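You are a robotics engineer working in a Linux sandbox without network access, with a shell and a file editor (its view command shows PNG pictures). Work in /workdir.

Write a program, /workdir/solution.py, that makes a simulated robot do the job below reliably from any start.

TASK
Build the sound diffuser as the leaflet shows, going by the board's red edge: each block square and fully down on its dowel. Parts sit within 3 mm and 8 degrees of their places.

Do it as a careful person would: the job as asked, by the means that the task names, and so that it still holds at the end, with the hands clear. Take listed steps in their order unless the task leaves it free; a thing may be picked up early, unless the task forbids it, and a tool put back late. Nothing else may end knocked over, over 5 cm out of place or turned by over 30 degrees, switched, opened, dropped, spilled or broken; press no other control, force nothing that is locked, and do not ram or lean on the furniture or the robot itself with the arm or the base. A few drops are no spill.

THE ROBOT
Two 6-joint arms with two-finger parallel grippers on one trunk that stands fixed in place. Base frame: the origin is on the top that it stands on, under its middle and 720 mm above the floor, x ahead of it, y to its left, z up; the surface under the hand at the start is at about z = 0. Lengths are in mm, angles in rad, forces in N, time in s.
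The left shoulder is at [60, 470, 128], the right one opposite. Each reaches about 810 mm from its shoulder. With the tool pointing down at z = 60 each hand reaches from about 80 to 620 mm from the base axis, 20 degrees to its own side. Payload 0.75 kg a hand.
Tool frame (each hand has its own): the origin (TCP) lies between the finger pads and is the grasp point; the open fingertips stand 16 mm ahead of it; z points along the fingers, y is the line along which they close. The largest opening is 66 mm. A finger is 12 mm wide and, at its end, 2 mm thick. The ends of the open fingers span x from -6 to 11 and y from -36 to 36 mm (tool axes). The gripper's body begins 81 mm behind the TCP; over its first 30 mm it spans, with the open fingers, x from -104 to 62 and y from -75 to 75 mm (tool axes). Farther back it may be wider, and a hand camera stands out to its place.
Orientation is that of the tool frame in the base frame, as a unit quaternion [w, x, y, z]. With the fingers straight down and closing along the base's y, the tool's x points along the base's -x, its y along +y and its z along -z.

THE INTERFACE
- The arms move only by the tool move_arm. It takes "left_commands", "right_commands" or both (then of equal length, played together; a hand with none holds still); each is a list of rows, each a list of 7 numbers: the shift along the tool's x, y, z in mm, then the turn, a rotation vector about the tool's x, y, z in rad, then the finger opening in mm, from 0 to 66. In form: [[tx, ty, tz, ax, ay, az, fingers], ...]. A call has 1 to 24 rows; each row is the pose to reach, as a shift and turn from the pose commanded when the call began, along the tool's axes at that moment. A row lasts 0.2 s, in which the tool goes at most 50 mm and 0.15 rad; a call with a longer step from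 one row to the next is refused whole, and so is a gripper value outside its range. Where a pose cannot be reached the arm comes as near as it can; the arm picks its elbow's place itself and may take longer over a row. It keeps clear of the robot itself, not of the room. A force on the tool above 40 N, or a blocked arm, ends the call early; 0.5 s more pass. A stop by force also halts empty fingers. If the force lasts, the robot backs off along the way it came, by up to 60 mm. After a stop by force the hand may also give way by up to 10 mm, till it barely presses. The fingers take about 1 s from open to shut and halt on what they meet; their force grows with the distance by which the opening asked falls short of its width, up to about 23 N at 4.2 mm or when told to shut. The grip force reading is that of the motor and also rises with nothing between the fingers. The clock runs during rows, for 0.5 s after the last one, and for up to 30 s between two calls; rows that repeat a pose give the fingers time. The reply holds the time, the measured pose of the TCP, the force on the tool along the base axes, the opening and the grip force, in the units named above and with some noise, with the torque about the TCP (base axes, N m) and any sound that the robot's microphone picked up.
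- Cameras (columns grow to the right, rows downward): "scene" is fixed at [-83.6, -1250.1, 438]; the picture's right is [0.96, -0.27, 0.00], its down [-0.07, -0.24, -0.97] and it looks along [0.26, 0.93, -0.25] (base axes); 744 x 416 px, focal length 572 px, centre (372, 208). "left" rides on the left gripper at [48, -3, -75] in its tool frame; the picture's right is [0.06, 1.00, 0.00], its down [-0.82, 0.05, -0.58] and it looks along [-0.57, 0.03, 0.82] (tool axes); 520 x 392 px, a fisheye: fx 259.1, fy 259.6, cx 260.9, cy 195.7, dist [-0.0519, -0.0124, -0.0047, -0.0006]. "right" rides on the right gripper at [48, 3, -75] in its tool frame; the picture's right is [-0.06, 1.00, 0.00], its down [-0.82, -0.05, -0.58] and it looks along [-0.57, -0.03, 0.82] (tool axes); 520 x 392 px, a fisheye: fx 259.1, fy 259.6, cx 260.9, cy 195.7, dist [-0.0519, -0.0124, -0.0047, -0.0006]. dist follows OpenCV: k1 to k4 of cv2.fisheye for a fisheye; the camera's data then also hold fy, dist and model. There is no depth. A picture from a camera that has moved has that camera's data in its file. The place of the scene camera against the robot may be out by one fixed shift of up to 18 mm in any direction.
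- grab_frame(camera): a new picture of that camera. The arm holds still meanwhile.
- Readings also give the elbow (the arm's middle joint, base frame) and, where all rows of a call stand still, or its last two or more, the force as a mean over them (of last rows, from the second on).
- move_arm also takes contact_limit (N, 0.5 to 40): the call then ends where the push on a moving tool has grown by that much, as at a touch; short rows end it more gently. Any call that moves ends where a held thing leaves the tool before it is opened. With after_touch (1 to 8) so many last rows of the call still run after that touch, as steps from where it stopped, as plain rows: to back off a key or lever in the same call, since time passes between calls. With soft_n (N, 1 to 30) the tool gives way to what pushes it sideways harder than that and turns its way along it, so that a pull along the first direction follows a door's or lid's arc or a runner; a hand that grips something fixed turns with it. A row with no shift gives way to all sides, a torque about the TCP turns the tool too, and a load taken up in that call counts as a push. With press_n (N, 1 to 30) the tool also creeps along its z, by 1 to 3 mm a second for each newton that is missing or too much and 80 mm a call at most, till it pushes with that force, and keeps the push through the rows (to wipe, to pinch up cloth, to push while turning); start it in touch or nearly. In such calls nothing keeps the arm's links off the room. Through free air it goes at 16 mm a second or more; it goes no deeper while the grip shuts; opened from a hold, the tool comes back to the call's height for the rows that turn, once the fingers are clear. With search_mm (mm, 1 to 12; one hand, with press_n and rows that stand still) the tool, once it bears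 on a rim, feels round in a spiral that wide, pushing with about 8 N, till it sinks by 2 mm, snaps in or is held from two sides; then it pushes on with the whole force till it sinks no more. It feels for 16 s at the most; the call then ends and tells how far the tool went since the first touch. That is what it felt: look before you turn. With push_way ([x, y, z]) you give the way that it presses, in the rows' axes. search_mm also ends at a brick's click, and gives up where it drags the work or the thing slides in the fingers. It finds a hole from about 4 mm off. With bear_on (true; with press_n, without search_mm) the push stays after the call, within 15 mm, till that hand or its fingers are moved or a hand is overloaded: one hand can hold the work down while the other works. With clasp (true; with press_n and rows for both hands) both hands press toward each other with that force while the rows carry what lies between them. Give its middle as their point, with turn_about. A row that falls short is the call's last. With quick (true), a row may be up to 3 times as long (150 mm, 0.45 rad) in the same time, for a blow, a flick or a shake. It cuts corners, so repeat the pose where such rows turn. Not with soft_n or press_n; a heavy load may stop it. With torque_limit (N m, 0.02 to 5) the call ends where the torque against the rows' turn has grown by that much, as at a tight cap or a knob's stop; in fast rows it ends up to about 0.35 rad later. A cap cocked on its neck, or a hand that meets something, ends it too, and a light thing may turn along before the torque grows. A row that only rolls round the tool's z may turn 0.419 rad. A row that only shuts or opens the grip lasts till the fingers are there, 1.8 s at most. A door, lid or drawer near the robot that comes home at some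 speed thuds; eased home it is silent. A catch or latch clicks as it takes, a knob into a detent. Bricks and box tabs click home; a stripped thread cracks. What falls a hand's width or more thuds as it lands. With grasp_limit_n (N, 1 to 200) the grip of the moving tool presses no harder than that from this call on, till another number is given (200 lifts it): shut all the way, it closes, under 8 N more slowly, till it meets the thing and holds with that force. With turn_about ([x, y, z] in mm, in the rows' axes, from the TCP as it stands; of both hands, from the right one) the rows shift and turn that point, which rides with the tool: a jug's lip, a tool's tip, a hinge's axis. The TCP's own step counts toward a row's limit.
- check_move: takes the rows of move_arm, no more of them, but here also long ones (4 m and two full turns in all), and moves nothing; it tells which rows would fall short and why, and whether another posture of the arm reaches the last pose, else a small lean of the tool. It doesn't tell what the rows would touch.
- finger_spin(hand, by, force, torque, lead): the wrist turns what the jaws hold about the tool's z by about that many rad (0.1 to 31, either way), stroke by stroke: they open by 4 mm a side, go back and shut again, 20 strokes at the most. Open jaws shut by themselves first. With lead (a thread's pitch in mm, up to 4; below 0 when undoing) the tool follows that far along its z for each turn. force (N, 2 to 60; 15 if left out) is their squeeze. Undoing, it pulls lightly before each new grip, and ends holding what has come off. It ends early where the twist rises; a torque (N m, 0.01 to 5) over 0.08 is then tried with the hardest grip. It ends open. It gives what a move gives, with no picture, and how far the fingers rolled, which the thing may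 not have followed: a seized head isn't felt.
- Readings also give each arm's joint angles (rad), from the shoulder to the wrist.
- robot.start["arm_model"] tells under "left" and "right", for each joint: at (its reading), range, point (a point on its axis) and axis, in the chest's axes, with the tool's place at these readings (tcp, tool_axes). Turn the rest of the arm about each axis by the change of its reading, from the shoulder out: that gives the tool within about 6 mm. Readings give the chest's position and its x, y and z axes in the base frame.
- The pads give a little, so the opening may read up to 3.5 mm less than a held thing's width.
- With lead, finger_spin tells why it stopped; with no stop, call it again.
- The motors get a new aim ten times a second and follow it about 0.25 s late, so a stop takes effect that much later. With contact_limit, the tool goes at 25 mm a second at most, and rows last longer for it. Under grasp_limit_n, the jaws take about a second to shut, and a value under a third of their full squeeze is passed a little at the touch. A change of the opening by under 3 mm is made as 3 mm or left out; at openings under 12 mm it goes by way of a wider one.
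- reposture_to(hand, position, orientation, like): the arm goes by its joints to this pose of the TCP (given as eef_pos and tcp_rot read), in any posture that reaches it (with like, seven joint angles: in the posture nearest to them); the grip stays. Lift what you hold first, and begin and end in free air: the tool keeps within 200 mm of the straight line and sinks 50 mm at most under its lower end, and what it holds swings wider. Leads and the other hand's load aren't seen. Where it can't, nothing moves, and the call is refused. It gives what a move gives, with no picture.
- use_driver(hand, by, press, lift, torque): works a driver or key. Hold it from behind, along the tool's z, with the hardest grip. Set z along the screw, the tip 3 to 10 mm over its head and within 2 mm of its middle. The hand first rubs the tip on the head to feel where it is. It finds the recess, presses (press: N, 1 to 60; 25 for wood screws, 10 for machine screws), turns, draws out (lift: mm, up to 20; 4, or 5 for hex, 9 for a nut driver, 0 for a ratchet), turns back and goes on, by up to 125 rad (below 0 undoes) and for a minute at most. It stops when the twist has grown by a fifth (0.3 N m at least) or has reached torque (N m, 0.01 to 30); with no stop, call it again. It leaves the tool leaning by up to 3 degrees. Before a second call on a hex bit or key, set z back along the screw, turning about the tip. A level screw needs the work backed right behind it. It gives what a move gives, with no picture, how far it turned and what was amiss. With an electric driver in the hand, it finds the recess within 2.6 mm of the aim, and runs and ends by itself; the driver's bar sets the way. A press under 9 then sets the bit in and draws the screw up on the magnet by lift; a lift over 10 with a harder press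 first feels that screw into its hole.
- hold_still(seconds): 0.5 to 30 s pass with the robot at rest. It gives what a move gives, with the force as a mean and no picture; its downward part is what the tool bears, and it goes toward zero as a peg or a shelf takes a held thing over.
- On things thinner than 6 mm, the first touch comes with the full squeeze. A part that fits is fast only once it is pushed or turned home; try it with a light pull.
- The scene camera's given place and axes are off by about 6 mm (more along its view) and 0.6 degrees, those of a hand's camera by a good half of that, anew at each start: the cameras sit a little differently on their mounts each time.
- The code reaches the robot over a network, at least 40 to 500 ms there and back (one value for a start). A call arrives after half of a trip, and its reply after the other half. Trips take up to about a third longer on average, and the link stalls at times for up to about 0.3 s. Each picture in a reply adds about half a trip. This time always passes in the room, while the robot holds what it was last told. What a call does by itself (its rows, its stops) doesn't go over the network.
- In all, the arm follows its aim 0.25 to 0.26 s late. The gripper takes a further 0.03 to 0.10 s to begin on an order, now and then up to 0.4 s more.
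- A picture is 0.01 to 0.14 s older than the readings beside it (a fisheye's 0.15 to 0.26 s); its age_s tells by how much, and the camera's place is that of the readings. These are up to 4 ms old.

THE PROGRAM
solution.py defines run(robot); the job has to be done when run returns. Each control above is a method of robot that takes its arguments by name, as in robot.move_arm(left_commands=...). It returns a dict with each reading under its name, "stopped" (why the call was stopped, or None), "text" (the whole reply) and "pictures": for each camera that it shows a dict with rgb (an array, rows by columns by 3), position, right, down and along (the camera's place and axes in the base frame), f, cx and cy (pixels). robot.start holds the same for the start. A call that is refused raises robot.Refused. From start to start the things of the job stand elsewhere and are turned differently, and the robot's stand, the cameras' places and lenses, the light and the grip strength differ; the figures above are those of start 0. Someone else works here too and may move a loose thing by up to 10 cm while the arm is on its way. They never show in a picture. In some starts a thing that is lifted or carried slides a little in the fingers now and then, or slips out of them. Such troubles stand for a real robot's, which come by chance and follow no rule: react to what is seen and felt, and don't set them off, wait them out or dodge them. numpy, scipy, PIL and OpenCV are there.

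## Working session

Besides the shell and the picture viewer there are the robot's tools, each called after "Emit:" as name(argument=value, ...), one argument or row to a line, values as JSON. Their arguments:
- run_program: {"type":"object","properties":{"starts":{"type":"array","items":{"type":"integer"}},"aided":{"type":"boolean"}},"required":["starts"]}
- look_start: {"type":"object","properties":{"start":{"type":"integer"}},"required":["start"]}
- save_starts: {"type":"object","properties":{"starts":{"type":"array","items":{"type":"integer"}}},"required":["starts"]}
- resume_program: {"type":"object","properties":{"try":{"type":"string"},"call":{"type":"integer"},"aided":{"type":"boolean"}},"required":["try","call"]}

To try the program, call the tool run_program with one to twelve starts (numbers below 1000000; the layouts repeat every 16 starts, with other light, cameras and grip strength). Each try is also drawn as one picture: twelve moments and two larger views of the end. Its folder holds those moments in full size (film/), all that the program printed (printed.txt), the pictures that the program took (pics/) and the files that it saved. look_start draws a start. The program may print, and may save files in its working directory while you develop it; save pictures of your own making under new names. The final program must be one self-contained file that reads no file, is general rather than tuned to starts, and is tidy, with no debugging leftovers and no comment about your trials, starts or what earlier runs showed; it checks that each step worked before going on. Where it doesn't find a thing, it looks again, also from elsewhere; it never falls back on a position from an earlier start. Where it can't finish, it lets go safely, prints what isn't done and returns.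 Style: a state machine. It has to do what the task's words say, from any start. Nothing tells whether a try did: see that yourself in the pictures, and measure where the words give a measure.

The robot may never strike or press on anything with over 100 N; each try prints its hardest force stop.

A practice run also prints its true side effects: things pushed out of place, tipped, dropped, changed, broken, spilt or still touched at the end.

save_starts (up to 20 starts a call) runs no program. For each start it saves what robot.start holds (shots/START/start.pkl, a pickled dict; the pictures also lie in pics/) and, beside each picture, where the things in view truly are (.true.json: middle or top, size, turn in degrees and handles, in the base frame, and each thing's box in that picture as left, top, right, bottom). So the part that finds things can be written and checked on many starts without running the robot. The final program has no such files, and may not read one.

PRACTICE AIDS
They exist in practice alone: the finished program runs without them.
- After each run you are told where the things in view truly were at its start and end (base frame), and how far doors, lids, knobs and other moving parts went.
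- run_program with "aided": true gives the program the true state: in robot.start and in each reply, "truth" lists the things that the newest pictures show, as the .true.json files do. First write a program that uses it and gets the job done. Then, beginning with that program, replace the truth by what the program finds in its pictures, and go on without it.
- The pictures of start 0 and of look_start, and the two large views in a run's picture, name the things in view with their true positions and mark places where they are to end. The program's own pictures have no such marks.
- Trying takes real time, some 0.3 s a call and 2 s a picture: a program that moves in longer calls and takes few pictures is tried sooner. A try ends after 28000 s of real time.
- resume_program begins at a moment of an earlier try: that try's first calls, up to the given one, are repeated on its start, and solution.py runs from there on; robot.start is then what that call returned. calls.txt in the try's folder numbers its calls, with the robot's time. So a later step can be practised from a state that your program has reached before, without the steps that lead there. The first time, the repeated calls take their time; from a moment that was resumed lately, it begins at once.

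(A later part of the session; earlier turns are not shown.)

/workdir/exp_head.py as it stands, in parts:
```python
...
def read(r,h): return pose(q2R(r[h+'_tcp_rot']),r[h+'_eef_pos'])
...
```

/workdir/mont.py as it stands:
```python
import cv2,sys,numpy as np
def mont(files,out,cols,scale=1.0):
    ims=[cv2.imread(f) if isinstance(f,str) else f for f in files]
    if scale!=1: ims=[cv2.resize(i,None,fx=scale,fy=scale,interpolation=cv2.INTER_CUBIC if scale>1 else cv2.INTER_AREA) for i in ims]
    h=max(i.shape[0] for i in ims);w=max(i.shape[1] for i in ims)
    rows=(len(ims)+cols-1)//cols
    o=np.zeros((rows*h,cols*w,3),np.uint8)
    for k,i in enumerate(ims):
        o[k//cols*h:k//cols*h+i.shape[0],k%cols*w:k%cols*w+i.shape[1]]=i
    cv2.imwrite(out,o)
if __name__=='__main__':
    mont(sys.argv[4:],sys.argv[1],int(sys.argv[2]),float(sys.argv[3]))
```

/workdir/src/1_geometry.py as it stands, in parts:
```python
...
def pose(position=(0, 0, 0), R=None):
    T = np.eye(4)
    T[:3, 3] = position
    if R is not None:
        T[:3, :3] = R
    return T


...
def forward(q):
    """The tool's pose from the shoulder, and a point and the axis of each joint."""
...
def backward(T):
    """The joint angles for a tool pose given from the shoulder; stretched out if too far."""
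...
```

Emit:
run_program(
  starts=[17,18,19,20,21,22,24,25,26,27,29,30],
  aided=true,
)

```text
start 17: the program ran to its end; ended at 107 s after 58 calls; force stops 0; side effects: none; picture: runs/008_start17/film.png
truly, at the start (base frame, mm): diffuser block middle [278.0, 321.0, 15.0], turned -55.0 degrees; diffuser block middle [265.0, -170.0, 15.0], turned -25.0 degrees; diffuser block middle [238.0, -323.0, 15.0], turned 64.0 degrees; diffuser block middle [184.0, 191.0, 15.0], turned 87.0 degrees; diffuser block middle [391.0, -176.0, 28.0], turned 99.0 degrees; diffuser block middle [325.0, 235.0, 28.0], turned 18.0 degrees; diffuser block middle [155.0, 74.0, 28.0], turned 119.0 degrees; diffuser block middle [158.0, -200.0, 28.0], turned -99.0 degrees; diffuser block middle [404.0, -367.0, 28.0], turned -36.0 degrees; diffuser block middle [293.0, 175.0, 40.0], turned -90.0 degrees; diffuser block middle [341.0, 408.0, 40.0], turned -97.0 degrees; diffuser block middle [572.0, 284.0, 40.0], turned 99.0 degrees; diffuser block middle [321.0, -250.0, 40.0], turned -77.0 degrees; diffuser block middle [430.0, 180.0, 40.0], turned -3.0 degrees; diffuser block middle [316.0, -320.0, 53.0], turned -169.0 degrees; diffuser block middle [446.0, -255.0, 53.0], turned -93.0 degrees
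truly, at the end (base frame, mm): diffuser block middle [278.0, 321.0, 15.0], turned -55.0 degrees; diffuser block middle [265.0, -170.0, 15.0], turned -25.0 degrees; diffuser block middle [238.0, -323.0, 15.0], turned 64.0 degrees; diffuser block middle [184.0, 191.0, 15.0], turned 87.0 degrees; diffuser block middle [391.0, -176.0, 28.0], turned 99.0 degrees; diffuser block middle [325.0, 235.0, 28.0], turned 18.0 degrees; diffuser block middle [155.0, 74.0, 28.0], turned 119.0 degrees; diffuser block middle [158.0, -200.0, 28.0], turned -99.0 degrees; diffuser block middle [404.0, -367.0, 28.0], turned -36.0 degrees; diffuser block middle [293.0, 175.0, 40.0], turned -90.0 degrees; diffuser block middle [341.0, 408.0, 40.0], turned -97.0 degrees; diffuser block middle [572.0, 284.0, 40.0], turned 99.0 degrees; diffuser block middle [321.0, -250.0, 40.0], turned -77.0 degrees; diffuser block middle [430.0, 180.0, 40.0], turned -3.0 degrees; diffuser block middle [316.0, -320.0, 53.0], turned -169.0 degrees; diffuser block middle [446.0, -255.0, 53.0], turned -93.0 degrees

start 18: the program ran to its end; ended at 99 s after 58 calls; force stops 0; side effects: none; picture: runs/008_start18/film.png
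truly, at the start (base frame, mm): diffuser block middle [117.0, 173.0, 15.0], turned 137.0 degrees; diffuser block middle [71.0, -227.0, 15.0], turned -12.0 degrees; diffuser block middle [348.0, -442.0, 15.0], turned -125.0 degrees; diffuser block middle [265.0, 247.0, 15.0], turned 16.0 degrees; diffuser block middle [320.0, -221.0, 28.0], turned -71.0 degrees; diffuser block middle [354.0, 190.0, 28.0], turned -74.0 degrees; diffuser block middle [118.0, -10.0, 28.0], turned -59.0 degrees; diffuser block middle [163.0, -192.0, 28.0], turned -117.0 degrees; diffuser block middle [427.0, -412.0, 28.0], turned 47.0 degrees; diffuser block middle [349.0, 115.0, 40.0], turned 86.0 degrees; diffuser block middle [371.0, 264.0, 40.0], turned -87.0 degrees; diffuser block middle [607.0, 330.0, 40.0], turned 63.0 degrees; diffuser block middle [309.0, -294.0, 40.0], turned -66.0 degrees; diffuser block middle [464.0, 118.0, 40.0], turned 169.0 degrees; diffuser block middle [504.0, -365.0, 53.0], turned 116.0 degrees; diffuser block middle [496.0, -202.0, 53.0], turned -101.0 degrees
truly, at the end (base frame, mm): diffuser block middle [117.0, 173.0, 15.0], turned 137.0 degrees; diffuser block middle [71.0, -227.0, 15.0], turned -12.0 degrees; diffuser block middle [348.0, -442.0, 15.0], turned -125.0 degrees; diffuser block middle [265.0, 247.0, 15.0], turned 16.0 degrees; diffuser block middle [320.0, -221.0, 28.0], turned -71.0 degrees; diffuser block middle [354.0, 190.0, 28.0], turned -74.0 degrees; diffuser block middle [118.0, -10.0, 28.0], turned -59.0 degrees; diffuser block middle [163.0, -192.0, 28.0], turned -117.0 degrees; diffuser block middle [427.0, -412.0, 28.0], turned 47.0 degrees; diffuser block middle [349.0, 115.0, 40.0], turned 86.0 degrees; diffuser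 block middle [371.0, 264.0, 40.0], turned -87.0 degrees; diffuser block middle [607.0, 330.0, 40.0], turned 63.0 degrees; diffuser block middle [309.0, -294.0, 40.0], turned -66.0 degrees; diffuser block middle [464.0, 118.0, 40.0], turned 169.0 degrees; diffuser block middle [504.0, -365.0, 53.0], turned 116.0 degrees; diffuser block middle [496.0, -202.0, 53.0], turned -101.0 degrees

start 19: the program ran to its end; ended at 85 s after 58 calls; force stops 0; side effects: none; picture: runs/008_start19/film.png
truly, at the start (base frame, mm): diffuser block middle [103.0, 185.0, 15.0], turned 120.0 degrees; diffuser block middle [141.0, -238.0, 15.0], turned -135.0 degrees; diffuser block middle [219.0, -308.0, 15.0], turned -79.0 degrees; diffuser block middle [154.0, 254.0, 15.0], turned -39.0 degrees; diffuser block middle [339.0, -173.0, 28.0], turned -104.0 degrees; diffuser block middle [259.0, 179.0, 28.0], turned -177.0 degrees; diffuser block middle [138.0, 112.0, 28.0], turned 63.0 degrees; diffuser block middle [133.0, -77.0, 28.0], turned 136.0 degrees; diffuser block middle [354.0, -390.0, 28.0], turned -146.0 degrees; diffuser block middle [319.0, 168.0, 40.0], turned -167.0 degrees; diffuser block middle [325.0, 301.0, 40.0], turned -67.0 degrees; diffuser block middle [512.0, 339.0, 40.0], turned -114.0 degrees; diffuser block middle [324.0, -264.0, 40.0], turned -108.0 degrees; diffuser block middle [419.0, 194.0, 40.0], turned -112.0 degrees; diffuser block middle [400.0, -307.0, 53.0], turned -126.0 degrees; diffuser block middle [550.0, -214.0, 53.0], turned -58.0 degrees
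truly, at the end (base frame, mm): diffuser block middle [103.0, 185.0, 15.0], turned 120.0 degrees; diffuser block middle [141.0, -238.0, 15.0], turned -135.0 degrees; diffuser block middle [219.0, -308.0, 15.0], turned -79.0 degrees; diffuser block middle [154.0, 254.0, 15.0], turned -39.0 degrees; diffuser block middle [339.0, -173.0, 28.0], turned -104.0 degrees; diffuser block middle [259.0, 179.0, 28.0], turned -177.0 degrees; diffuser block middle [138.0, 112.0, 28.0], turned 63.0 degrees; diffuser block middle [133.0, -77.0, 28.0], turned 136.0 degrees; diffuser block middle [354.0, -390.0, 28.0], turned -146.0 degrees; diffuser block middle [319.0, 168.0, 40.0], turned -167.0 degrees; diffuser block middle [325.0, 301.0, 40.0], turned -67.0 degrees; diffuser block middle [512.0, 339.0, 40.0], turned -114.0 degrees; diffuser block middle [324.0, -264.0, 40.0], turned -108.0 degrees; diffuser block middle [419.0, 194.0, 40.0], turned -112.0 degrees; diffuser block middle [400.0, -307.0, 53.0], turned -126.0 degrees; diffuser block middle [550.0, -214.0, 53.0], turned -58.0 degrees

start 20: the program ran to its end; ended at 86 s after 58 calls; force stops 0; side effects: none; picture: runs/008_start20/film.png
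truly, at the start (base frame, mm): diffuser block middle [309.0, 440.0, 15.0], turned 10.0 degrees; diffuser block middle [102.0, -50.0, 15.0], turned 165.0 degrees; diffuser block middle [200.0, -194.0, 15.0], turned -92.0 degrees; diffuser block middle [203.0, 321.0, 15.0], turned -99.0 degrees; diffuser block middle [268.0, -174.0, 28.0], turned 17.0 degrees; diffuser block middle [292.0, 270.0, 28.0], turned 173.0 degrees; diffuser block middle [211.0, 161.0, 28.0], turned 67.0 degrees; diffuser block middle [175.0, 19.0, 28.0], turned 98.0 degrees; diffuser block middle [326.0, -320.0, 28.0], turned -65.0 degrees; diffuser block middle [287.0, 206.0, 40.0], turned -85.0 degrees; diffuser block middle [315.0, 365.0, 40.0], turned 116.0 degrees; diffuser block middle [393.0, 436.0, 40.0], turned -62.0 degrees; diffuser block middle [353.0, -205.0, 40.0], turned -59.0 degrees; diffuser block middle [464.0, 242.0, 40.0], turned 113.0 degrees; diffuser block middle [419.0, -296.0, 53.0], turned -9.0 degrees; diffuser block middle [421.0, -209.0, 53.0], turned -71.0 degrees
truly, at the end (base frame, mm): diffuser block middle [309.0, 440.0, 15.0], turned 10.0 degrees; diffuser block middle [102.0, -50.0, 15.0], turned 165.0 degrees; diffuser block middle [200.0, -194.0, 15.0], turned -92.0 degrees; diffuser block middle [203.0, 321.0, 15.0], turned -99.0 degrees; diffuser block middle [268.0, -174.0, 28.0], turned 17.0 degrees; diffuser block middle [292.0, 270.0, 28.0], turned 173.0 degrees; diffuser block middle [211.0, 161.0, 28.0], turned 67.0 degrees; diffuser block middle [175.0, 19.0, 28.0], turned 98.0 degrees; diffuser block middle [326.0, -320.0, 28.0], turned -65.0 degrees; diffuser block middle [287.0, 206.0, 40.0], turned -85.0 degrees; diffuser block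 middle [315.0, 365.0, 40.0], turned 116.0 degrees; diffuser block middle [393.0, 436.0, 40.0], turned -62.0 degrees; diffuser block middle [353.0, -205.0, 40.0], turned -59.0 degrees; diffuser block middle [464.0, 242.0, 40.0], turned 113.0 degrees; diffuser block middle [419.0, -296.0, 53.0], turned -9.0 degrees; diffuser block middle [421.0, -209.0, 53.0], turned -71.0 degrees

start 21: the program ran to its end; ended at 88 s after 58 calls; force stops 0; side effects: none; picture: runs/008_start21/film.png
truly, at the start (base frame, mm): diffuser block middle [128.0, 280.0, 15.0], turned 110.0 degrees; diffuser block middle [101.0, -136.0, 15.0], turned -51.0 degrees; diffuser block middle [245.0, -249.0, 15.0], turned 138.0 degrees; diffuser block middle [104.0, 130.0, 15.0], turned 100.0 degrees; diffuser block middle [330.0, -248.0, 28.0], turned -84.0 degrees; diffuser block middle [338.0, 207.0, 28.0], turned -134.0 degrees; diffuser block middle [165.0, -40.0, 28.0], turned 135.0 degrees; diffuser block middle [178.0, -123.0, 28.0], turned 156.0 degrees; diffuser block middle [216.0, -445.0, 28.0], turned -31.0 degrees; diffuser block middle [304.0, 109.0, 40.0], turned -73.0 degrees; diffuser block middle [311.0, 327.0, 40.0], turned -9.0 degrees; diffuser block middle [495.0, 297.0, 40.0], turned -76.0 degrees; diffuser block middle [301.0, -339.0, 40.0], turned -122.0 degrees; diffuser block middle [368.0, 113.0, 40.0], turned -91.0 degrees; diffuser block middle [443.0, -361.0, 53.0], turned 1.0 degrees; diffuser block middle [402.0, -306.0, 53.0], turned -90.0 degrees
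truly, at the end (base frame, mm): diffuser block middle [128.0, 280.0, 15.0], turned 110.0 degrees; diffuser block middle [101.0, -136.0, 15.0], turned -51.0 degrees; diffuser block middle [245.0, -249.0, 15.0], turned 138.0 degrees; diffuser block middle [104.0, 130.0, 15.0], turned 100.0 degrees; diffuser block middle [330.0, -248.0, 28.0], turned -84.0 degrees; diffuser block middle [338.0, 207.0, 28.0], turned -134.0 degrees; diffuser block middle [165.0, -40.0, 28.0], turned 135.0 degrees; diffuser block middle [178.0, -123.0, 28.0], turned 156.0 degrees; diffuser block middle [216.0, -445.0, 28.0], turned -31.0 degrees; diffuser block middle [304.0, 109.0, 40.0], turned -73.0 degrees; diffuser block middle [311.0, 327.0, 40.0], turned -9.0 degrees; diffuser block middle [495.0, 297.0, 40.0], turned -76.0 degrees; diffuser block middle [301.0, -339.0, 40.0], turned -122.0 degrees; diffuser block middle [368.0, 113.0, 40.0], turned -91.0 degrees; diffuser block middle [443.0, -361.0, 53.0], turned 1.0 degrees; diffuser block middle [402.0, -306.0, 53.0], turned -90.0 degrees

start 22: the program ran to its end; ended at 105 s after 58 calls; force stops 0; side effects: none; picture: runs/008_start22/film.png
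truly, at the start (base frame, mm): diffuser block middle [180.0, 299.0, 15.0], turned -9.0 degrees; diffuser block middle [277.0, -100.0, 15.0], turned -178.0 degrees; diffuser block middle [265.0, -160.0, 15.0], turned -94.0 degrees; diffuser block middle [246.0, 279.0, 15.0], turned -114.0 degrees; diffuser block middle [203.0, 53.0, 28.0], turned -80.0 degrees; diffuser block middle [329.0, 354.0, 28.0], turned -93.0 degrees; diffuser block middle [113.0, 200.0, 28.0], turned -71.0 degrees; diffuser block middle [196.0, -95.0, 28.0], turned -61.0 degrees; diffuser block middle [312.0, -277.0, 28.0], turned 89.0 degrees; diffuser block middle [351.0, 263.0, 40.0], turned -99.0 degrees; diffuser block middle [391.0, 436.0, 40.0], turned -85.0 degrees; diffuser block middle [518.0, 419.0, 40.0], turned 103.0 degrees; diffuser block middle [367.0, -181.0, 40.0], turned -162.0 degrees; diffuser block middle [443.0, 260.0, 40.0], turned 26.0 degrees; diffuser block middle [422.0, -299.0, 53.0], turned 23.0 degrees; diffuser block middle [398.0, -116.0, 53.0], turned -108.0 degrees
truly, at the end (base frame, mm): diffuser block middle [180.0, 299.0, 15.0], turned -9.0 degrees; diffuser block middle [277.0, -100.0, 15.0], turned -178.0 degrees; diffuser block middle [265.0, -160.0, 15.0], turned -94.0 degrees; diffuser block middle [246.0, 279.0, 15.0], turned -114.0 degrees; diffuser block middle [203.0, 53.0, 28.0], turned -80.0 degrees; diffuser block middle [329.0, 354.0, 28.0], turned -93.0 degrees; diffuser block middle [113.0, 200.0, 28.0], turned -71.0 degrees; diffuser block middle [196.0, -95.0, 28.0], turned -61.0 degrees; diffuser block middle [312.0, -277.0, 28.0], turned 89.0 degrees; diffuser block middle [351.0, 263.0, 40.0], turned -99.0 degrees; diffuser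 block middle [391.0, 436.0, 40.0], turned -85.0 degrees; diffuser block middle [518.0, 419.0, 40.0], turned 103.0 degrees; diffuser block middle [367.0, -181.0, 40.0], turned -162.0 degrees; diffuser block middle [443.0, 260.0, 40.0], turned 26.0 degrees; diffuser block middle [422.0, -299.0, 53.0], turned 23.0 degrees; diffuser block middle [398.0, -116.0, 53.0], turned -108.0 degrees

start 24: the program ran to its end; ended at 107 s after 58 calls; force stops 0; side effects: none; picture: runs/008_start24/film.png
truly, at the start (base frame, mm): diffuser block middle [267.0, 401.0, 15.0], turned 144.0 degrees; diffuser block middle [168.0, -307.0, 15.0], turned -92.0 degrees; diffuser block middle [179.0, -405.0, 15.0], turned -106.0 degrees; diffuser block middle [178.0, 234.0, 15.0], turned 115.0 degrees; diffuser block middle [312.0, -213.0, 28.0], turned -112.0 degrees; diffuser block middle [322.0, 218.0, 28.0], turned -126.0 degrees; diffuser block middle [173.0, 19.0, 28.0], turned 24.0 degrees; diffuser block middle [231.0, -237.0, 28.0], turned -67.0 degrees; diffuser block middle [354.0, -481.0, 28.0], turned 4.0 degrees; diffuser block middle [294.0, 128.0, 40.0], turned -147.0 degrees; diffuser block middle [315.0, 313.0, 40.0], turned -4.0 degrees; diffuser block middle [515.0, 318.0, 40.0], turned 172.0 degrees; diffuser block middle [310.0, -339.0, 40.0], turned 55.0 degrees; diffuser block middle [384.0, 139.0, 40.0], turned -107.0 degrees; diffuser block middle [396.0, -368.0, 53.0], turned 96.0 degrees; diffuser block middle [484.0, -235.0, 53.0], turned 129.0 degrees
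truly, at the end (base frame, mm): diffuser block middle [267.0, 401.0, 15.0], turned 144.0 degrees; diffuser block middle [168.0, -307.0, 15.0], turned -92.0 degrees; diffuser block middle [179.0, -405.0, 15.0], turned -106.0 degrees; diffuser block middle [178.0, 234.0, 15.0], turned 115.0 degrees; diffuser block middle [312.0, -213.0, 28.0], turned -112.0 degrees; diffuser block middle [322.0, 218.0, 28.0], turned -126.0 degrees; diffuser block middle [173.0, 19.0, 28.0], turned 24.0 degrees; diffuser block middle [231.0, -237.0, 28.0], turned -67.0 degrees; diffuser block middle [354.0, -481.0, 28.0], turned 4.0 degrees; diffuser block middle [294.0, 128.0, 40.0], turned -147.0 degrees; diffuser block middle [315.0, 313.0, 40.0], turned -4.0 degrees; diffuser block middle [515.0, 318.0, 40.0], turned 172.0 degrees; diffuser block middle [310.0, -339.0, 40.0], turned 55.0 degrees; diffuser block middle [384.0, 139.0, 40.0], turned -107.0 degrees; diffuser block middle [396.0, -368.0, 53.0], turned 96.0 degrees; diffuser block middle [484.0, -235.0, 53.0], turned 129.0 degrees

start 25: the program ran to its end; ended at 91 s after 58 calls; force stops 0; side effects: none; picture: runs/008_start25/film.png
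truly, at the start (base frame, mm): diffuser block middle [114.0, 280.0, 15.0], turned 55.0 degrees; diffuser block middle [273.0, -320.0, 15.0], turned -55.0 degrees; diffuser block middle [177.0, -265.0, 15.0], turned -133.0 degrees; diffuser block middle [43.0, 118.0, 15.0], turned -158.0 degrees; diffuser block middle [296.0, -166.0, 28.0], turned -63.0 degrees; diffuser block middle [255.0, 243.0, 28.0], turned -178.0 degrees; diffuser block middle [130.0, 105.0, 28.0], turned 76.0 degrees; diffuser block middle [163.0, -74.0, 28.0], turned -95.0 degrees; diffuser block middle [446.0, -377.0, 28.0], turned 150.0 degrees; diffuser block middle [299.0, 171.0, 40.0], turned -112.0 degrees; diffuser block middle [275.0, 382.0, 40.0], turned 178.0 degrees; diffuser block middle [362.0, 359.0, 40.0], turned 104.0 degrees; diffuser block middle [406.0, -241.0, 40.0], turned 35.0 degrees; diffuser block middle [455.0, 186.0, 40.0], turned -68.0 degrees; diffuser block middle [576.0, -360.0, 53.0], turned 19.0 degrees; diffuser block middle [533.0, -289.0, 53.0], turned -100.0 degrees
truly, at the end (base frame, mm): diffuser block middle [114.0, 280.0, 15.0], turned 55.0 degrees; diffuser block middle [273.0, -320.0, 15.0], turned -55.0 degrees; diffuser block middle [177.0, -265.0, 15.0], turned -133.0 degrees; diffuser block middle [43.0, 118.0, 15.0], turned -158.0 degrees; diffuser block middle [296.0, -166.0, 28.0], turned -63.0 degrees; diffuser block middle [255.0, 243.0, 28.0], turned -178.0 degrees; diffuser block middle [130.0, 105.0, 28.0], turned 76.0 degrees; diffuser block middle [163.0, -74.0, 28.0], turned -95.0 degrees; diffuser block middle [446.0, -377.0, 28.0], turned 150.0 degrees; diffuser block middle [299.0, 171.0, 40.0], turned -112.0 degrees;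 diffuser block middle [275.0, 382.0, 40.0], turned 178.0 degrees; diffuser block middle [362.0, 359.0, 40.0], turned 104.0 degrees; diffuser block middle [406.0, -241.0, 40.0], turned 35.0 degrees; diffuser block middle [455.0, 186.0, 40.0], turned -68.0 degrees; diffuser block middle [576.0, -360.0, 53.0], turned 19.0 degrees; diffuser block middle [533.0, -289.0, 53.0], turned -100.0 degrees

start 26: the program ran to its end; ended at 87 s after 58 calls; force stops 0; side effects: none; picture: runs/008_start26/film.png
truly, at the start (base frame, mm): diffuser block middle [123.0, 259.0, 15.0], turned 100.0 degrees; diffuser block middle [135.0, -193.0, 15.0], turned 98.0 degrees; diffuser block middle [295.0, -276.0, 15.0], turned 43.0 degrees; diffuser block middle [279.0, 254.0, 15.0], turned -119.0 degrees; diffuser block middle [328.0, -177.0, 28.0], turned -127.0 degrees; diffuser block middle [348.0, 244.0, 28.0], turned -80.0 degrees; diffuser block middle [186.0, 83.0, 28.0], turned 33.0 degrees; diffuser block middle [122.0, -87.0, 28.0], turned 104.0 degrees; diffuser block middle [287.0, -424.0, 28.0], turned 87.0 degrees; diffuser block middle [380.0, 181.0, 40.0], turned -100.0 degrees; diffuser block middle [267.0, 355.0, 40.0], turned -107.0 degrees; diffuser block middle [388.0, 328.0, 40.0], turned -8.0 degrees; diffuser block middle [421.0, -212.0, 40.0], turned -64.0 degrees; diffuser block middle [475.0, 161.0, 40.0], turned -90.0 degrees; diffuser block middle [494.0, -342.0, 53.0], turned -117.0 degrees; diffuser block middle [386.0, -294.0, 53.0], turned -84.0 degrees
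truly, at the end (base frame, mm): diffuser block middle [123.0, 259.0, 15.0], turned 100.0 degrees; diffuser block middle [135.0, -193.0, 15.0], turned 98.0 degrees; diffuser block middle [295.0, -276.0, 15.0], turned 43.0 degrees; diffuser block middle [279.0, 254.0, 15.0], turned -119.0 degrees; diffuser block middle [328.0, -177.0, 28.0], turned -127.0 degrees; diffuser block middle [348.0, 244.0, 28.0], turned -80.0 degrees; diffuser block middle [186.0, 83.0, 28.0], turned 33.0 degrees; diffuser block middle [122.0, -87.0, 28.0], turned 104.0 degrees; diffuser block middle [287.0, -424.0, 28.0], turned 87.0 degrees; diffuser block middle [380.0, 181.0, 40.0], turned -100.0 degrees; diffuser block middle [267.0, 355.0, 40.0], turned -107.0 degrees; diffuser block middle [388.0, 328.0, 40.0], turned -8.0 degrees; diffuser block middle [421.0, -212.0, 40.0], turned -64.0 degrees; diffuser block middle [475.0, 161.0, 40.0], turned -90.0 degrees; diffuser block middle [494.0, -342.0, 53.0], turned -117.0 degrees; diffuser block middle [386.0, -294.0, 53.0], turned -84.0 degrees

start 27: the program ran to its end; ended at 104 s after 58 calls; force stops 0; side effects: none; picture: runs/008_start27/film.png
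truly, at the start (base frame, mm): diffuser block middle [182.0, 254.0, 15.0], turned 35.0 degrees; diffuser block middle [191.0, -111.0, 15.0], turned -125.0 degrees; diffuser block middle [167.0, -329.0, 15.0], turned -93.0 degrees; diffuser block middle [211.0, 347.0, 15.0], turned -57.0 degrees; diffuser block middle [188.0, -44.0, 28.0], turned -118.0 degrees; diffuser block middle [352.0, 291.0, 28.0], turned -116.0 degrees; diffuser block middle [156.0, 167.0, 28.0], turned -94.0 degrees; diffuser block middle [95.0, -16.0, 28.0], turned 148.0 degrees; diffuser block middle [354.0, -316.0, 28.0], turned -70.0 degrees; diffuser block middle [331.0, 207.0, 40.0], turned -74.0 degrees; diffuser block middle [354.0, 383.0, 40.0], turned -72.0 degrees; diffuser block middle [531.0, 405.0, 40.0], turned 96.0 degrees; diffuser block middle [387.0, -186.0, 40.0], turned 174.0 degrees; diffuser block middle [413.0, 219.0, 40.0], turned 13.0 degrees; diffuser block middle [438.0, -324.0, 53.0], turned -21.0 degrees; diffuser block middle [493.0, -155.0, 53.0], turned -53.0 degrees
truly, at the end (base frame, mm): diffuser block middle [182.0, 254.0, 15.0], turned 35.0 degrees; diffuser block middle [191.0, -111.0, 15.0], turned -125.0 degrees; diffuser block middle [167.0, -329.0, 15.0], turned -93.0 degrees; diffuser block middle [211.0, 347.0, 15.0], turned -57.0 degrees; diffuser block middle [188.0, -44.0, 28.0], turned -118.0 degrees; diffuser block middle [352.0, 291.0, 28.0], turned -116.0 degrees; diffuser block middle [156.0, 167.0, 28.0], turned -94.0 degrees; diffuser block middle [95.0, -16.0, 28.0], turned 148.0 degrees; diffuser block middle [354.0, -316.0, 28.0], turned -70.0 degrees; diffuser block middle [331.0, 207.0, 40.0], turned -74.0 degrees; diffuser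 block middle [354.0, 383.0, 40.0], turned -72.0 degrees; diffuser block middle [531.0, 405.0, 40.0], turned 96.0 degrees; diffuser block middle [387.0, -186.0, 40.0], turned 174.0 degrees; diffuser block middle [413.0, 219.0, 40.0], turned 13.0 degrees; diffuser block middle [438.0, -324.0, 53.0], turned -21.0 degrees; diffuser block middle [493.0, -155.0, 53.0], turned -53.0 degrees

start 29: the program ran to its end; ended at 105 s after 58 calls; force stops 0; side effects: none; picture: runs/008_start29/film.png
truly, at the start (base frame, mm): diffuser block middle [163.0, 334.0, 15.0], turned -99.0 degrees; diffuser block middle [249.0, -118.0, 15.0], turned 102.0 degrees; diffuser block middle [245.0, -308.0, 15.0], turned -158.0 degrees; diffuser block middle [281.0, 289.0, 15.0], turned -79.0 degrees; diffuser block middle [335.0, -86.0, 28.0], turned -155.0 degrees; diffuser block middle [304.0, 362.0, 28.0], turned -93.0 degrees; diffuser block middle [162.0, 258.0, 28.0], turned -82.0 degrees; diffuser block middle [201.0, 25.0, 28.0], turned -73.0 degrees; diffuser block middle [444.0, -277.0, 28.0], turned -25.0 degrees; diffuser block middle [199.0, 170.0, 40.0], turned -165.0 degrees; diffuser block middle [336.0, 445.0, 40.0], turned -56.0 degrees; diffuser block middle [418.0, 434.0, 40.0], turned -179.0 degrees; diffuser block middle [344.0, -152.0, 40.0], turned -86.0 degrees; diffuser block middle [356.0, 269.0, 40.0], turned 58.0 degrees; diffuser block middle [584.0, -203.0, 53.0], turned 169.0 degrees; diffuser block middle [533.0, -85.0, 53.0], turned 74.0 degrees
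truly, at the end (base frame, mm): diffuser block middle [163.0, 334.0, 15.0], turned -99.0 degrees; diffuser block middle [249.0, -118.0, 15.0], turned 102.0 degrees; diffuser block middle [245.0, -308.0, 15.0], turned -158.0 degrees; diffuser block middle [281.0, 289.0, 15.0], turned -79.0 degrees; diffuser block middle [335.0, -86.0, 28.0], turned -155.0 degrees; diffuser block middle [304.0, 362.0, 28.0], turned -93.0 degrees; diffuser block middle [162.0, 258.0, 28.0], turned -82.0 degrees; diffuser block middle [201.0, 25.0, 28.0], turned -73.0 degrees; diffuser block middle [444.0, -277.0, 28.0], turned -25.0 degrees; diffuser block middle [199.0, 170.0, 40.0], turned -165.0 degrees; diffuser block middle [336.0, 445.0, 40.0], turned -56.0 degrees; diffuser block middle [418.0, 434.0, 40.0], turned -179.0 degrees; diffuser block middle [344.0, -152.0, 40.0], turned -86.0 degrees; diffuser block middle [356.0, 269.0, 40.0], turned 58.0 degrees; diffuser block middle [584.0, -203.0, 53.0], turned 169.0 degrees; diffuser block middle [533.0, -85.0, 53.0], turned 74.0 degrees

start 30: the program ran to its end; ended at 89 s after 58 calls; force stops 0; side effects: none; picture: runs/008_start30/film.png
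truly, at the start (base frame, mm): diffuser block middle [219.0, 324.0, 15.0], turned 139.0 degrees; diffuser block middle [295.0, -286.0, 15.0], turned -60.0 degrees; diffuser block middle [194.0, -310.0, 15.0], turned 175.0 degrees; diffuser block middle [364.0, 179.0, 15.0], turned -122.0 degrees; diffuser block middle [189.0, -62.0, 28.0], turned -138.0 degrees; diffuser block middle [359.0, 273.0, 28.0], turned 8.0 degrees; diffuser block middle [169.0, 157.0, 28.0], turned -177.0 degrees; diffuser block middle [290.0, -176.0, 28.0], turned 47.0 degrees; diffuser block middle [464.0, -237.0, 28.0], turned 8.0 degrees; diffuser block middle [301.0, 164.0, 40.0], turned -99.0 degrees; diffuser block middle [292.0, 343.0, 40.0], turned 84.0 degrees; diffuser block middle [561.0, 259.0, 40.0], turned -31.0 degrees; diffuser block middle [376.0, -278.0, 40.0], turned -75.0 degrees; diffuser block middle [434.0, 213.0, 40.0], turned -89.0 degrees; diffuser block middle [348.0, -409.0, 53.0], turned -79.0 degrees; diffuser block middle [394.0, -218.0, 53.0], turned 95.0 degrees
truly, at the end (base frame, mm): diffuser block middle [219.0, 324.0, 15.0], turned 139.0 degrees; diffuser block middle [295.0, -286.0, 15.0], turned -60.0 degrees; diffuser block middle [194.0, -310.0, 15.0], turned 175.0 degrees; diffuser block middle [364.0, 179.0, 15.0], turned -122.0 degrees; diffuser block middle [189.0, -62.0, 28.0], turned -138.0 degrees; diffuser block middle [359.0, 273.0, 28.0], turned 8.0 degrees; diffuser block middle [169.0, 157.0, 28.0], turned -177.0 degrees; diffuser block middle [290.0, -176.0, 28.0], turned 47.0 degrees; diffuser block middle [464.0, -237.0, 28.0], turned 8.0 degrees; diffuser block middle [301.0, 164.0, 40.0], turned -99.0 degrees; diffuser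 block middle [292.0, 343.0, 40.0], turned 84.0 degrees; diffuser block middle [561.0, 259.0, 40.0], turned -31.0 degrees; diffuser block middle [376.0, -278.0, 40.0], turned -75.0 degrees; diffuser block middle [434.0, 213.0, 40.0], turned -89.0 degrees; diffuser block middle [348.0, -409.0, 53.0], turned -79.0 degrees; diffuser block middle [394.0, -218.0, 53.0], turned 95.0 degrees
```

```bash
cd /workdir && cat > t12.py <<'E'
exec(open('src/1_geometry.py').read())
import pickle,glob
from mont import mont
np.set_printoptions(precision=1,suppress=True,linewidth=200)
ims=[];AL=[]
for f in sorted(glob.glob('runs/008_*/log.pkl')):
  st,log=pickle.load(open(f,'rb'))
  ims+=[log[k][4]['pictures'][log[k][0]]['rgb'][:260,:,::-1] for k in (0,15)]
  for h,s in(('left',1),('right',-1)):
    D=[]
    for hh,qc,v,r,p in log:
        if hh!=h: continue
        qr=backward(pose(np.array(r[h+'_eef_pos'])-[60,470*s,128],Rotation.from_quat(np.roll(r[h+'_tcp_rot'],-1)).as_matrix()))
        T,P,A=forward(qr);u=np.array([np.cos(qr[0]),np.sin(qr[0]),0]);c=P[3]+T[:3,2]*80
        D.append((qr-qc,v,np.cross(c-P,[0,0,-1.]).__mul__(A).sum(1)))
    d,v,g=[np.array(a) for a in zip(*D)];o=[];AL.append((d,v,g))
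    for j in range(6):
        k=abs(v[:,j])>.006;A=np.c_[g[k,j]/100,-np.sign(v[k,j])];x=np.linalg.solve(A.T@A+np.eye(2)*.01,A.T@d[k,j]*1000);o.append(np.r_[x,np.std(A@x-d[k,j]*1000)])
    print(f[-10:-8],h[0],*o)
mont(ims,'v/a.png',4,.9)
d,v,g=[np.array(a) for a in zip(*AL)]
for i in range(13): print(d[1::2,i].mean(0)*1000,d[1::2,i].std(0)*1000,v[1,i]*1000,g[1,i,1:5])
E
python3 t12.py | tail -25
```

```text
24 l [0.  6.1 2. ] [3.3 9.6 3. ] [2.9 8.9 5.7] [23.2 -0.5  2.8] [34.1 -0.7  5.5] [0.  4.  2.4]
24 r [0.  7.3 3.3] [3.9 9.3 4.4] [2.2 6.  4. ] [14.5  2.1  1.4] [23.3  1.7  1.6] [-0.   6.5  2.6]
25 l [0.  5.9 1.6] [3.6 7.7 4.4] [3.6 7.7 5.4] [7.6 2.2 0.6] [-5.1  5.4  2.4] [0.  6.8 2.4]
25 r [0.  6.  2.1] [3.4 9.6 4.9] [ 4.  11.4  3.4] [16.4  1.5  1. ] [1.1 4.5 2.8] [0.  6.3 2.4]
26 l [0.  5.8 3.3] [3.9 9.8 3.5] [3.  9.8 3.1] [7.3 5.9 0.7] [20.6  3.9  1.4] [0.  4.4 4.2]
26 r [0.  3.5 1.7] [3.6 8.8 3.8] [2.9 9.7 3.7] [10.7  3.7  2.5] [32.7  0.5  1.8] [-0.   5.9  2.7]
27 l [0.  6.6 2. ] [3.5 9.9 2.5] [ 3.6 10.5  3.9] [17.4  0.1  1.5] [5.9 4.  3.3] [0.  6.8 3.4]
27 r [0.  6.1 0.9] [3.5 8.8 3.1] [ 3.6 10.7  4.1] [10.3  1.9  1.3] [19.4  3.   3.3] [-0.   6.4  2.1]
29 l [0.  6.8 2.1] [ 4.2 10.2  2.8] [ 2.6 10.1  2.4] [20.1  0.4  1.1] [5.1 2.3 1.8] [-0.   6.7  2.4]
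29 r [0.  6.3 1.9] [3.7 9.4 3.3] [3.2 9.1 3.8] [4.5 5.6 1. ] [4.3 3.3 1.6] [0.  6.7 3.2]
30 l [0.  5.2 3.1] [3.7 9.  2.5] [3.2 6.7 2.8] [15.6  2.4  1.1] [14.6  2.2  3.1] [0.  5.7 4.6]
30 r [0.  8.8 2.7] [4.6 9.6 1.2] [1.9 3.9 3.6] [4.9 6.2 1.5] [23.  -0.3  2.1] [0.  6.7 2.1]
[-5.   7.9 16.5 -3.1  1.9  7.6] [1.7 3.2 5.9 1.8 3.6 2.5] [  9.9  39.6 -56.4   3.4   8.6 -24.7] [446.7 310.6  -2.5  11.3]
[ 4.7  8.4 16.8 -1.4  0.4  6.4] [1.2 3.6 6.5 1.4 4.8 2.5] [ -1.7  19.1 -20.9   1.2  11.6 -36.3] [486.1 302.8  -3.6   3.6]
[-5.3 15.1  4.4  0.9  0.7 -7. ] [1.  2.  3.1 1.5 2.6 2.1] [ 3.9  0.2  0.3 -1.5  1.9 39.7] [481.  297.8   0.1  -1.6]
[-5.7 29.5  0.9  8.3  1.4 -5.7] [1.  2.4 3.  2.5 2.7 2.2] [  2.  -10.7  24.5 -27.3 -20.1  33.4] [432.7 305.2  43.2   3.9]
[-5.1  9.  17.4  9.1  1.7  2.2] [1.3 2.4 5.3 1.8 2.8 2.1] [ 10.8  41.  -54.3 -23.6   5.4  -3.6] [502.4 311.3  53.6   5.3]
[ 5.8 28.9  2.6 -6.4  0.5  6.7] [1.8 1.4 3.  2.2 2.9 3. ] [-12.2  -3.2   9.6  16.6  -2.9 -48.3] [444.2 294.3 -26.4  -3.5]
[ 5.7 26.  15.5  0.7  0.2 -5.5] [1.7 2.2 3.8 2.  3.6 2.1] [-2.  -0.4 -2.5 -5.7  2.8 34.3] [425.2 296.4  -0.3  -3.5]
[ 5.5 26.9  1.7  0.4  4.3  6.4] [2.2 3.2 4.1 1.9 2.9 3.1] [-26.6   0.2   6.5  -2.7 -29.5 -49.4] [430.7 311.    1.2  11. ]
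[ 4.7 21.   0.9 -0.6 -0.4  6.4] [2.1 1.9 1.9 1.3 2.1 2.3] [ -2.2  -7.    6.8   0.5   4.6 -38. ] [332.1 298.1  -0.   -1.7]
[-6.2 13.4  2.   0.9  0.1 -7. ] [3.5 1.8 1.5 1.7 1.8 4.4] [13.5 -4.1  3.3  0.   0.8 49.5] [245.2 298.6  -0.1  -1.4]
[-6.7  3.8 17.2  0.5  1.2  6. ] [2.8 2.4 2.5 1.5 2.3 2.5] [ 11.4   6.2  -5.8   0.   -0.4 -24.6] [280.5 298.2  -0.1  -1.6]
[-4.   5.3 18.5 -2.1  3.  -5.2] [1.9 2.8 5.  1.2 3.8 2.2] [  0.7  38.1 -42.8   1.   -4.5  19.1] [393.6 304.5  -0.6   4.8]
[ 6.3 22.4  0.3  1.4  6.1 -4.8] [1.7 2.  2.7 2.  2.9 3.5] [-13.1  -7.6  21.7  -5.8 -29.7  21.4] [352.  313.4   5.8  24.3]
```

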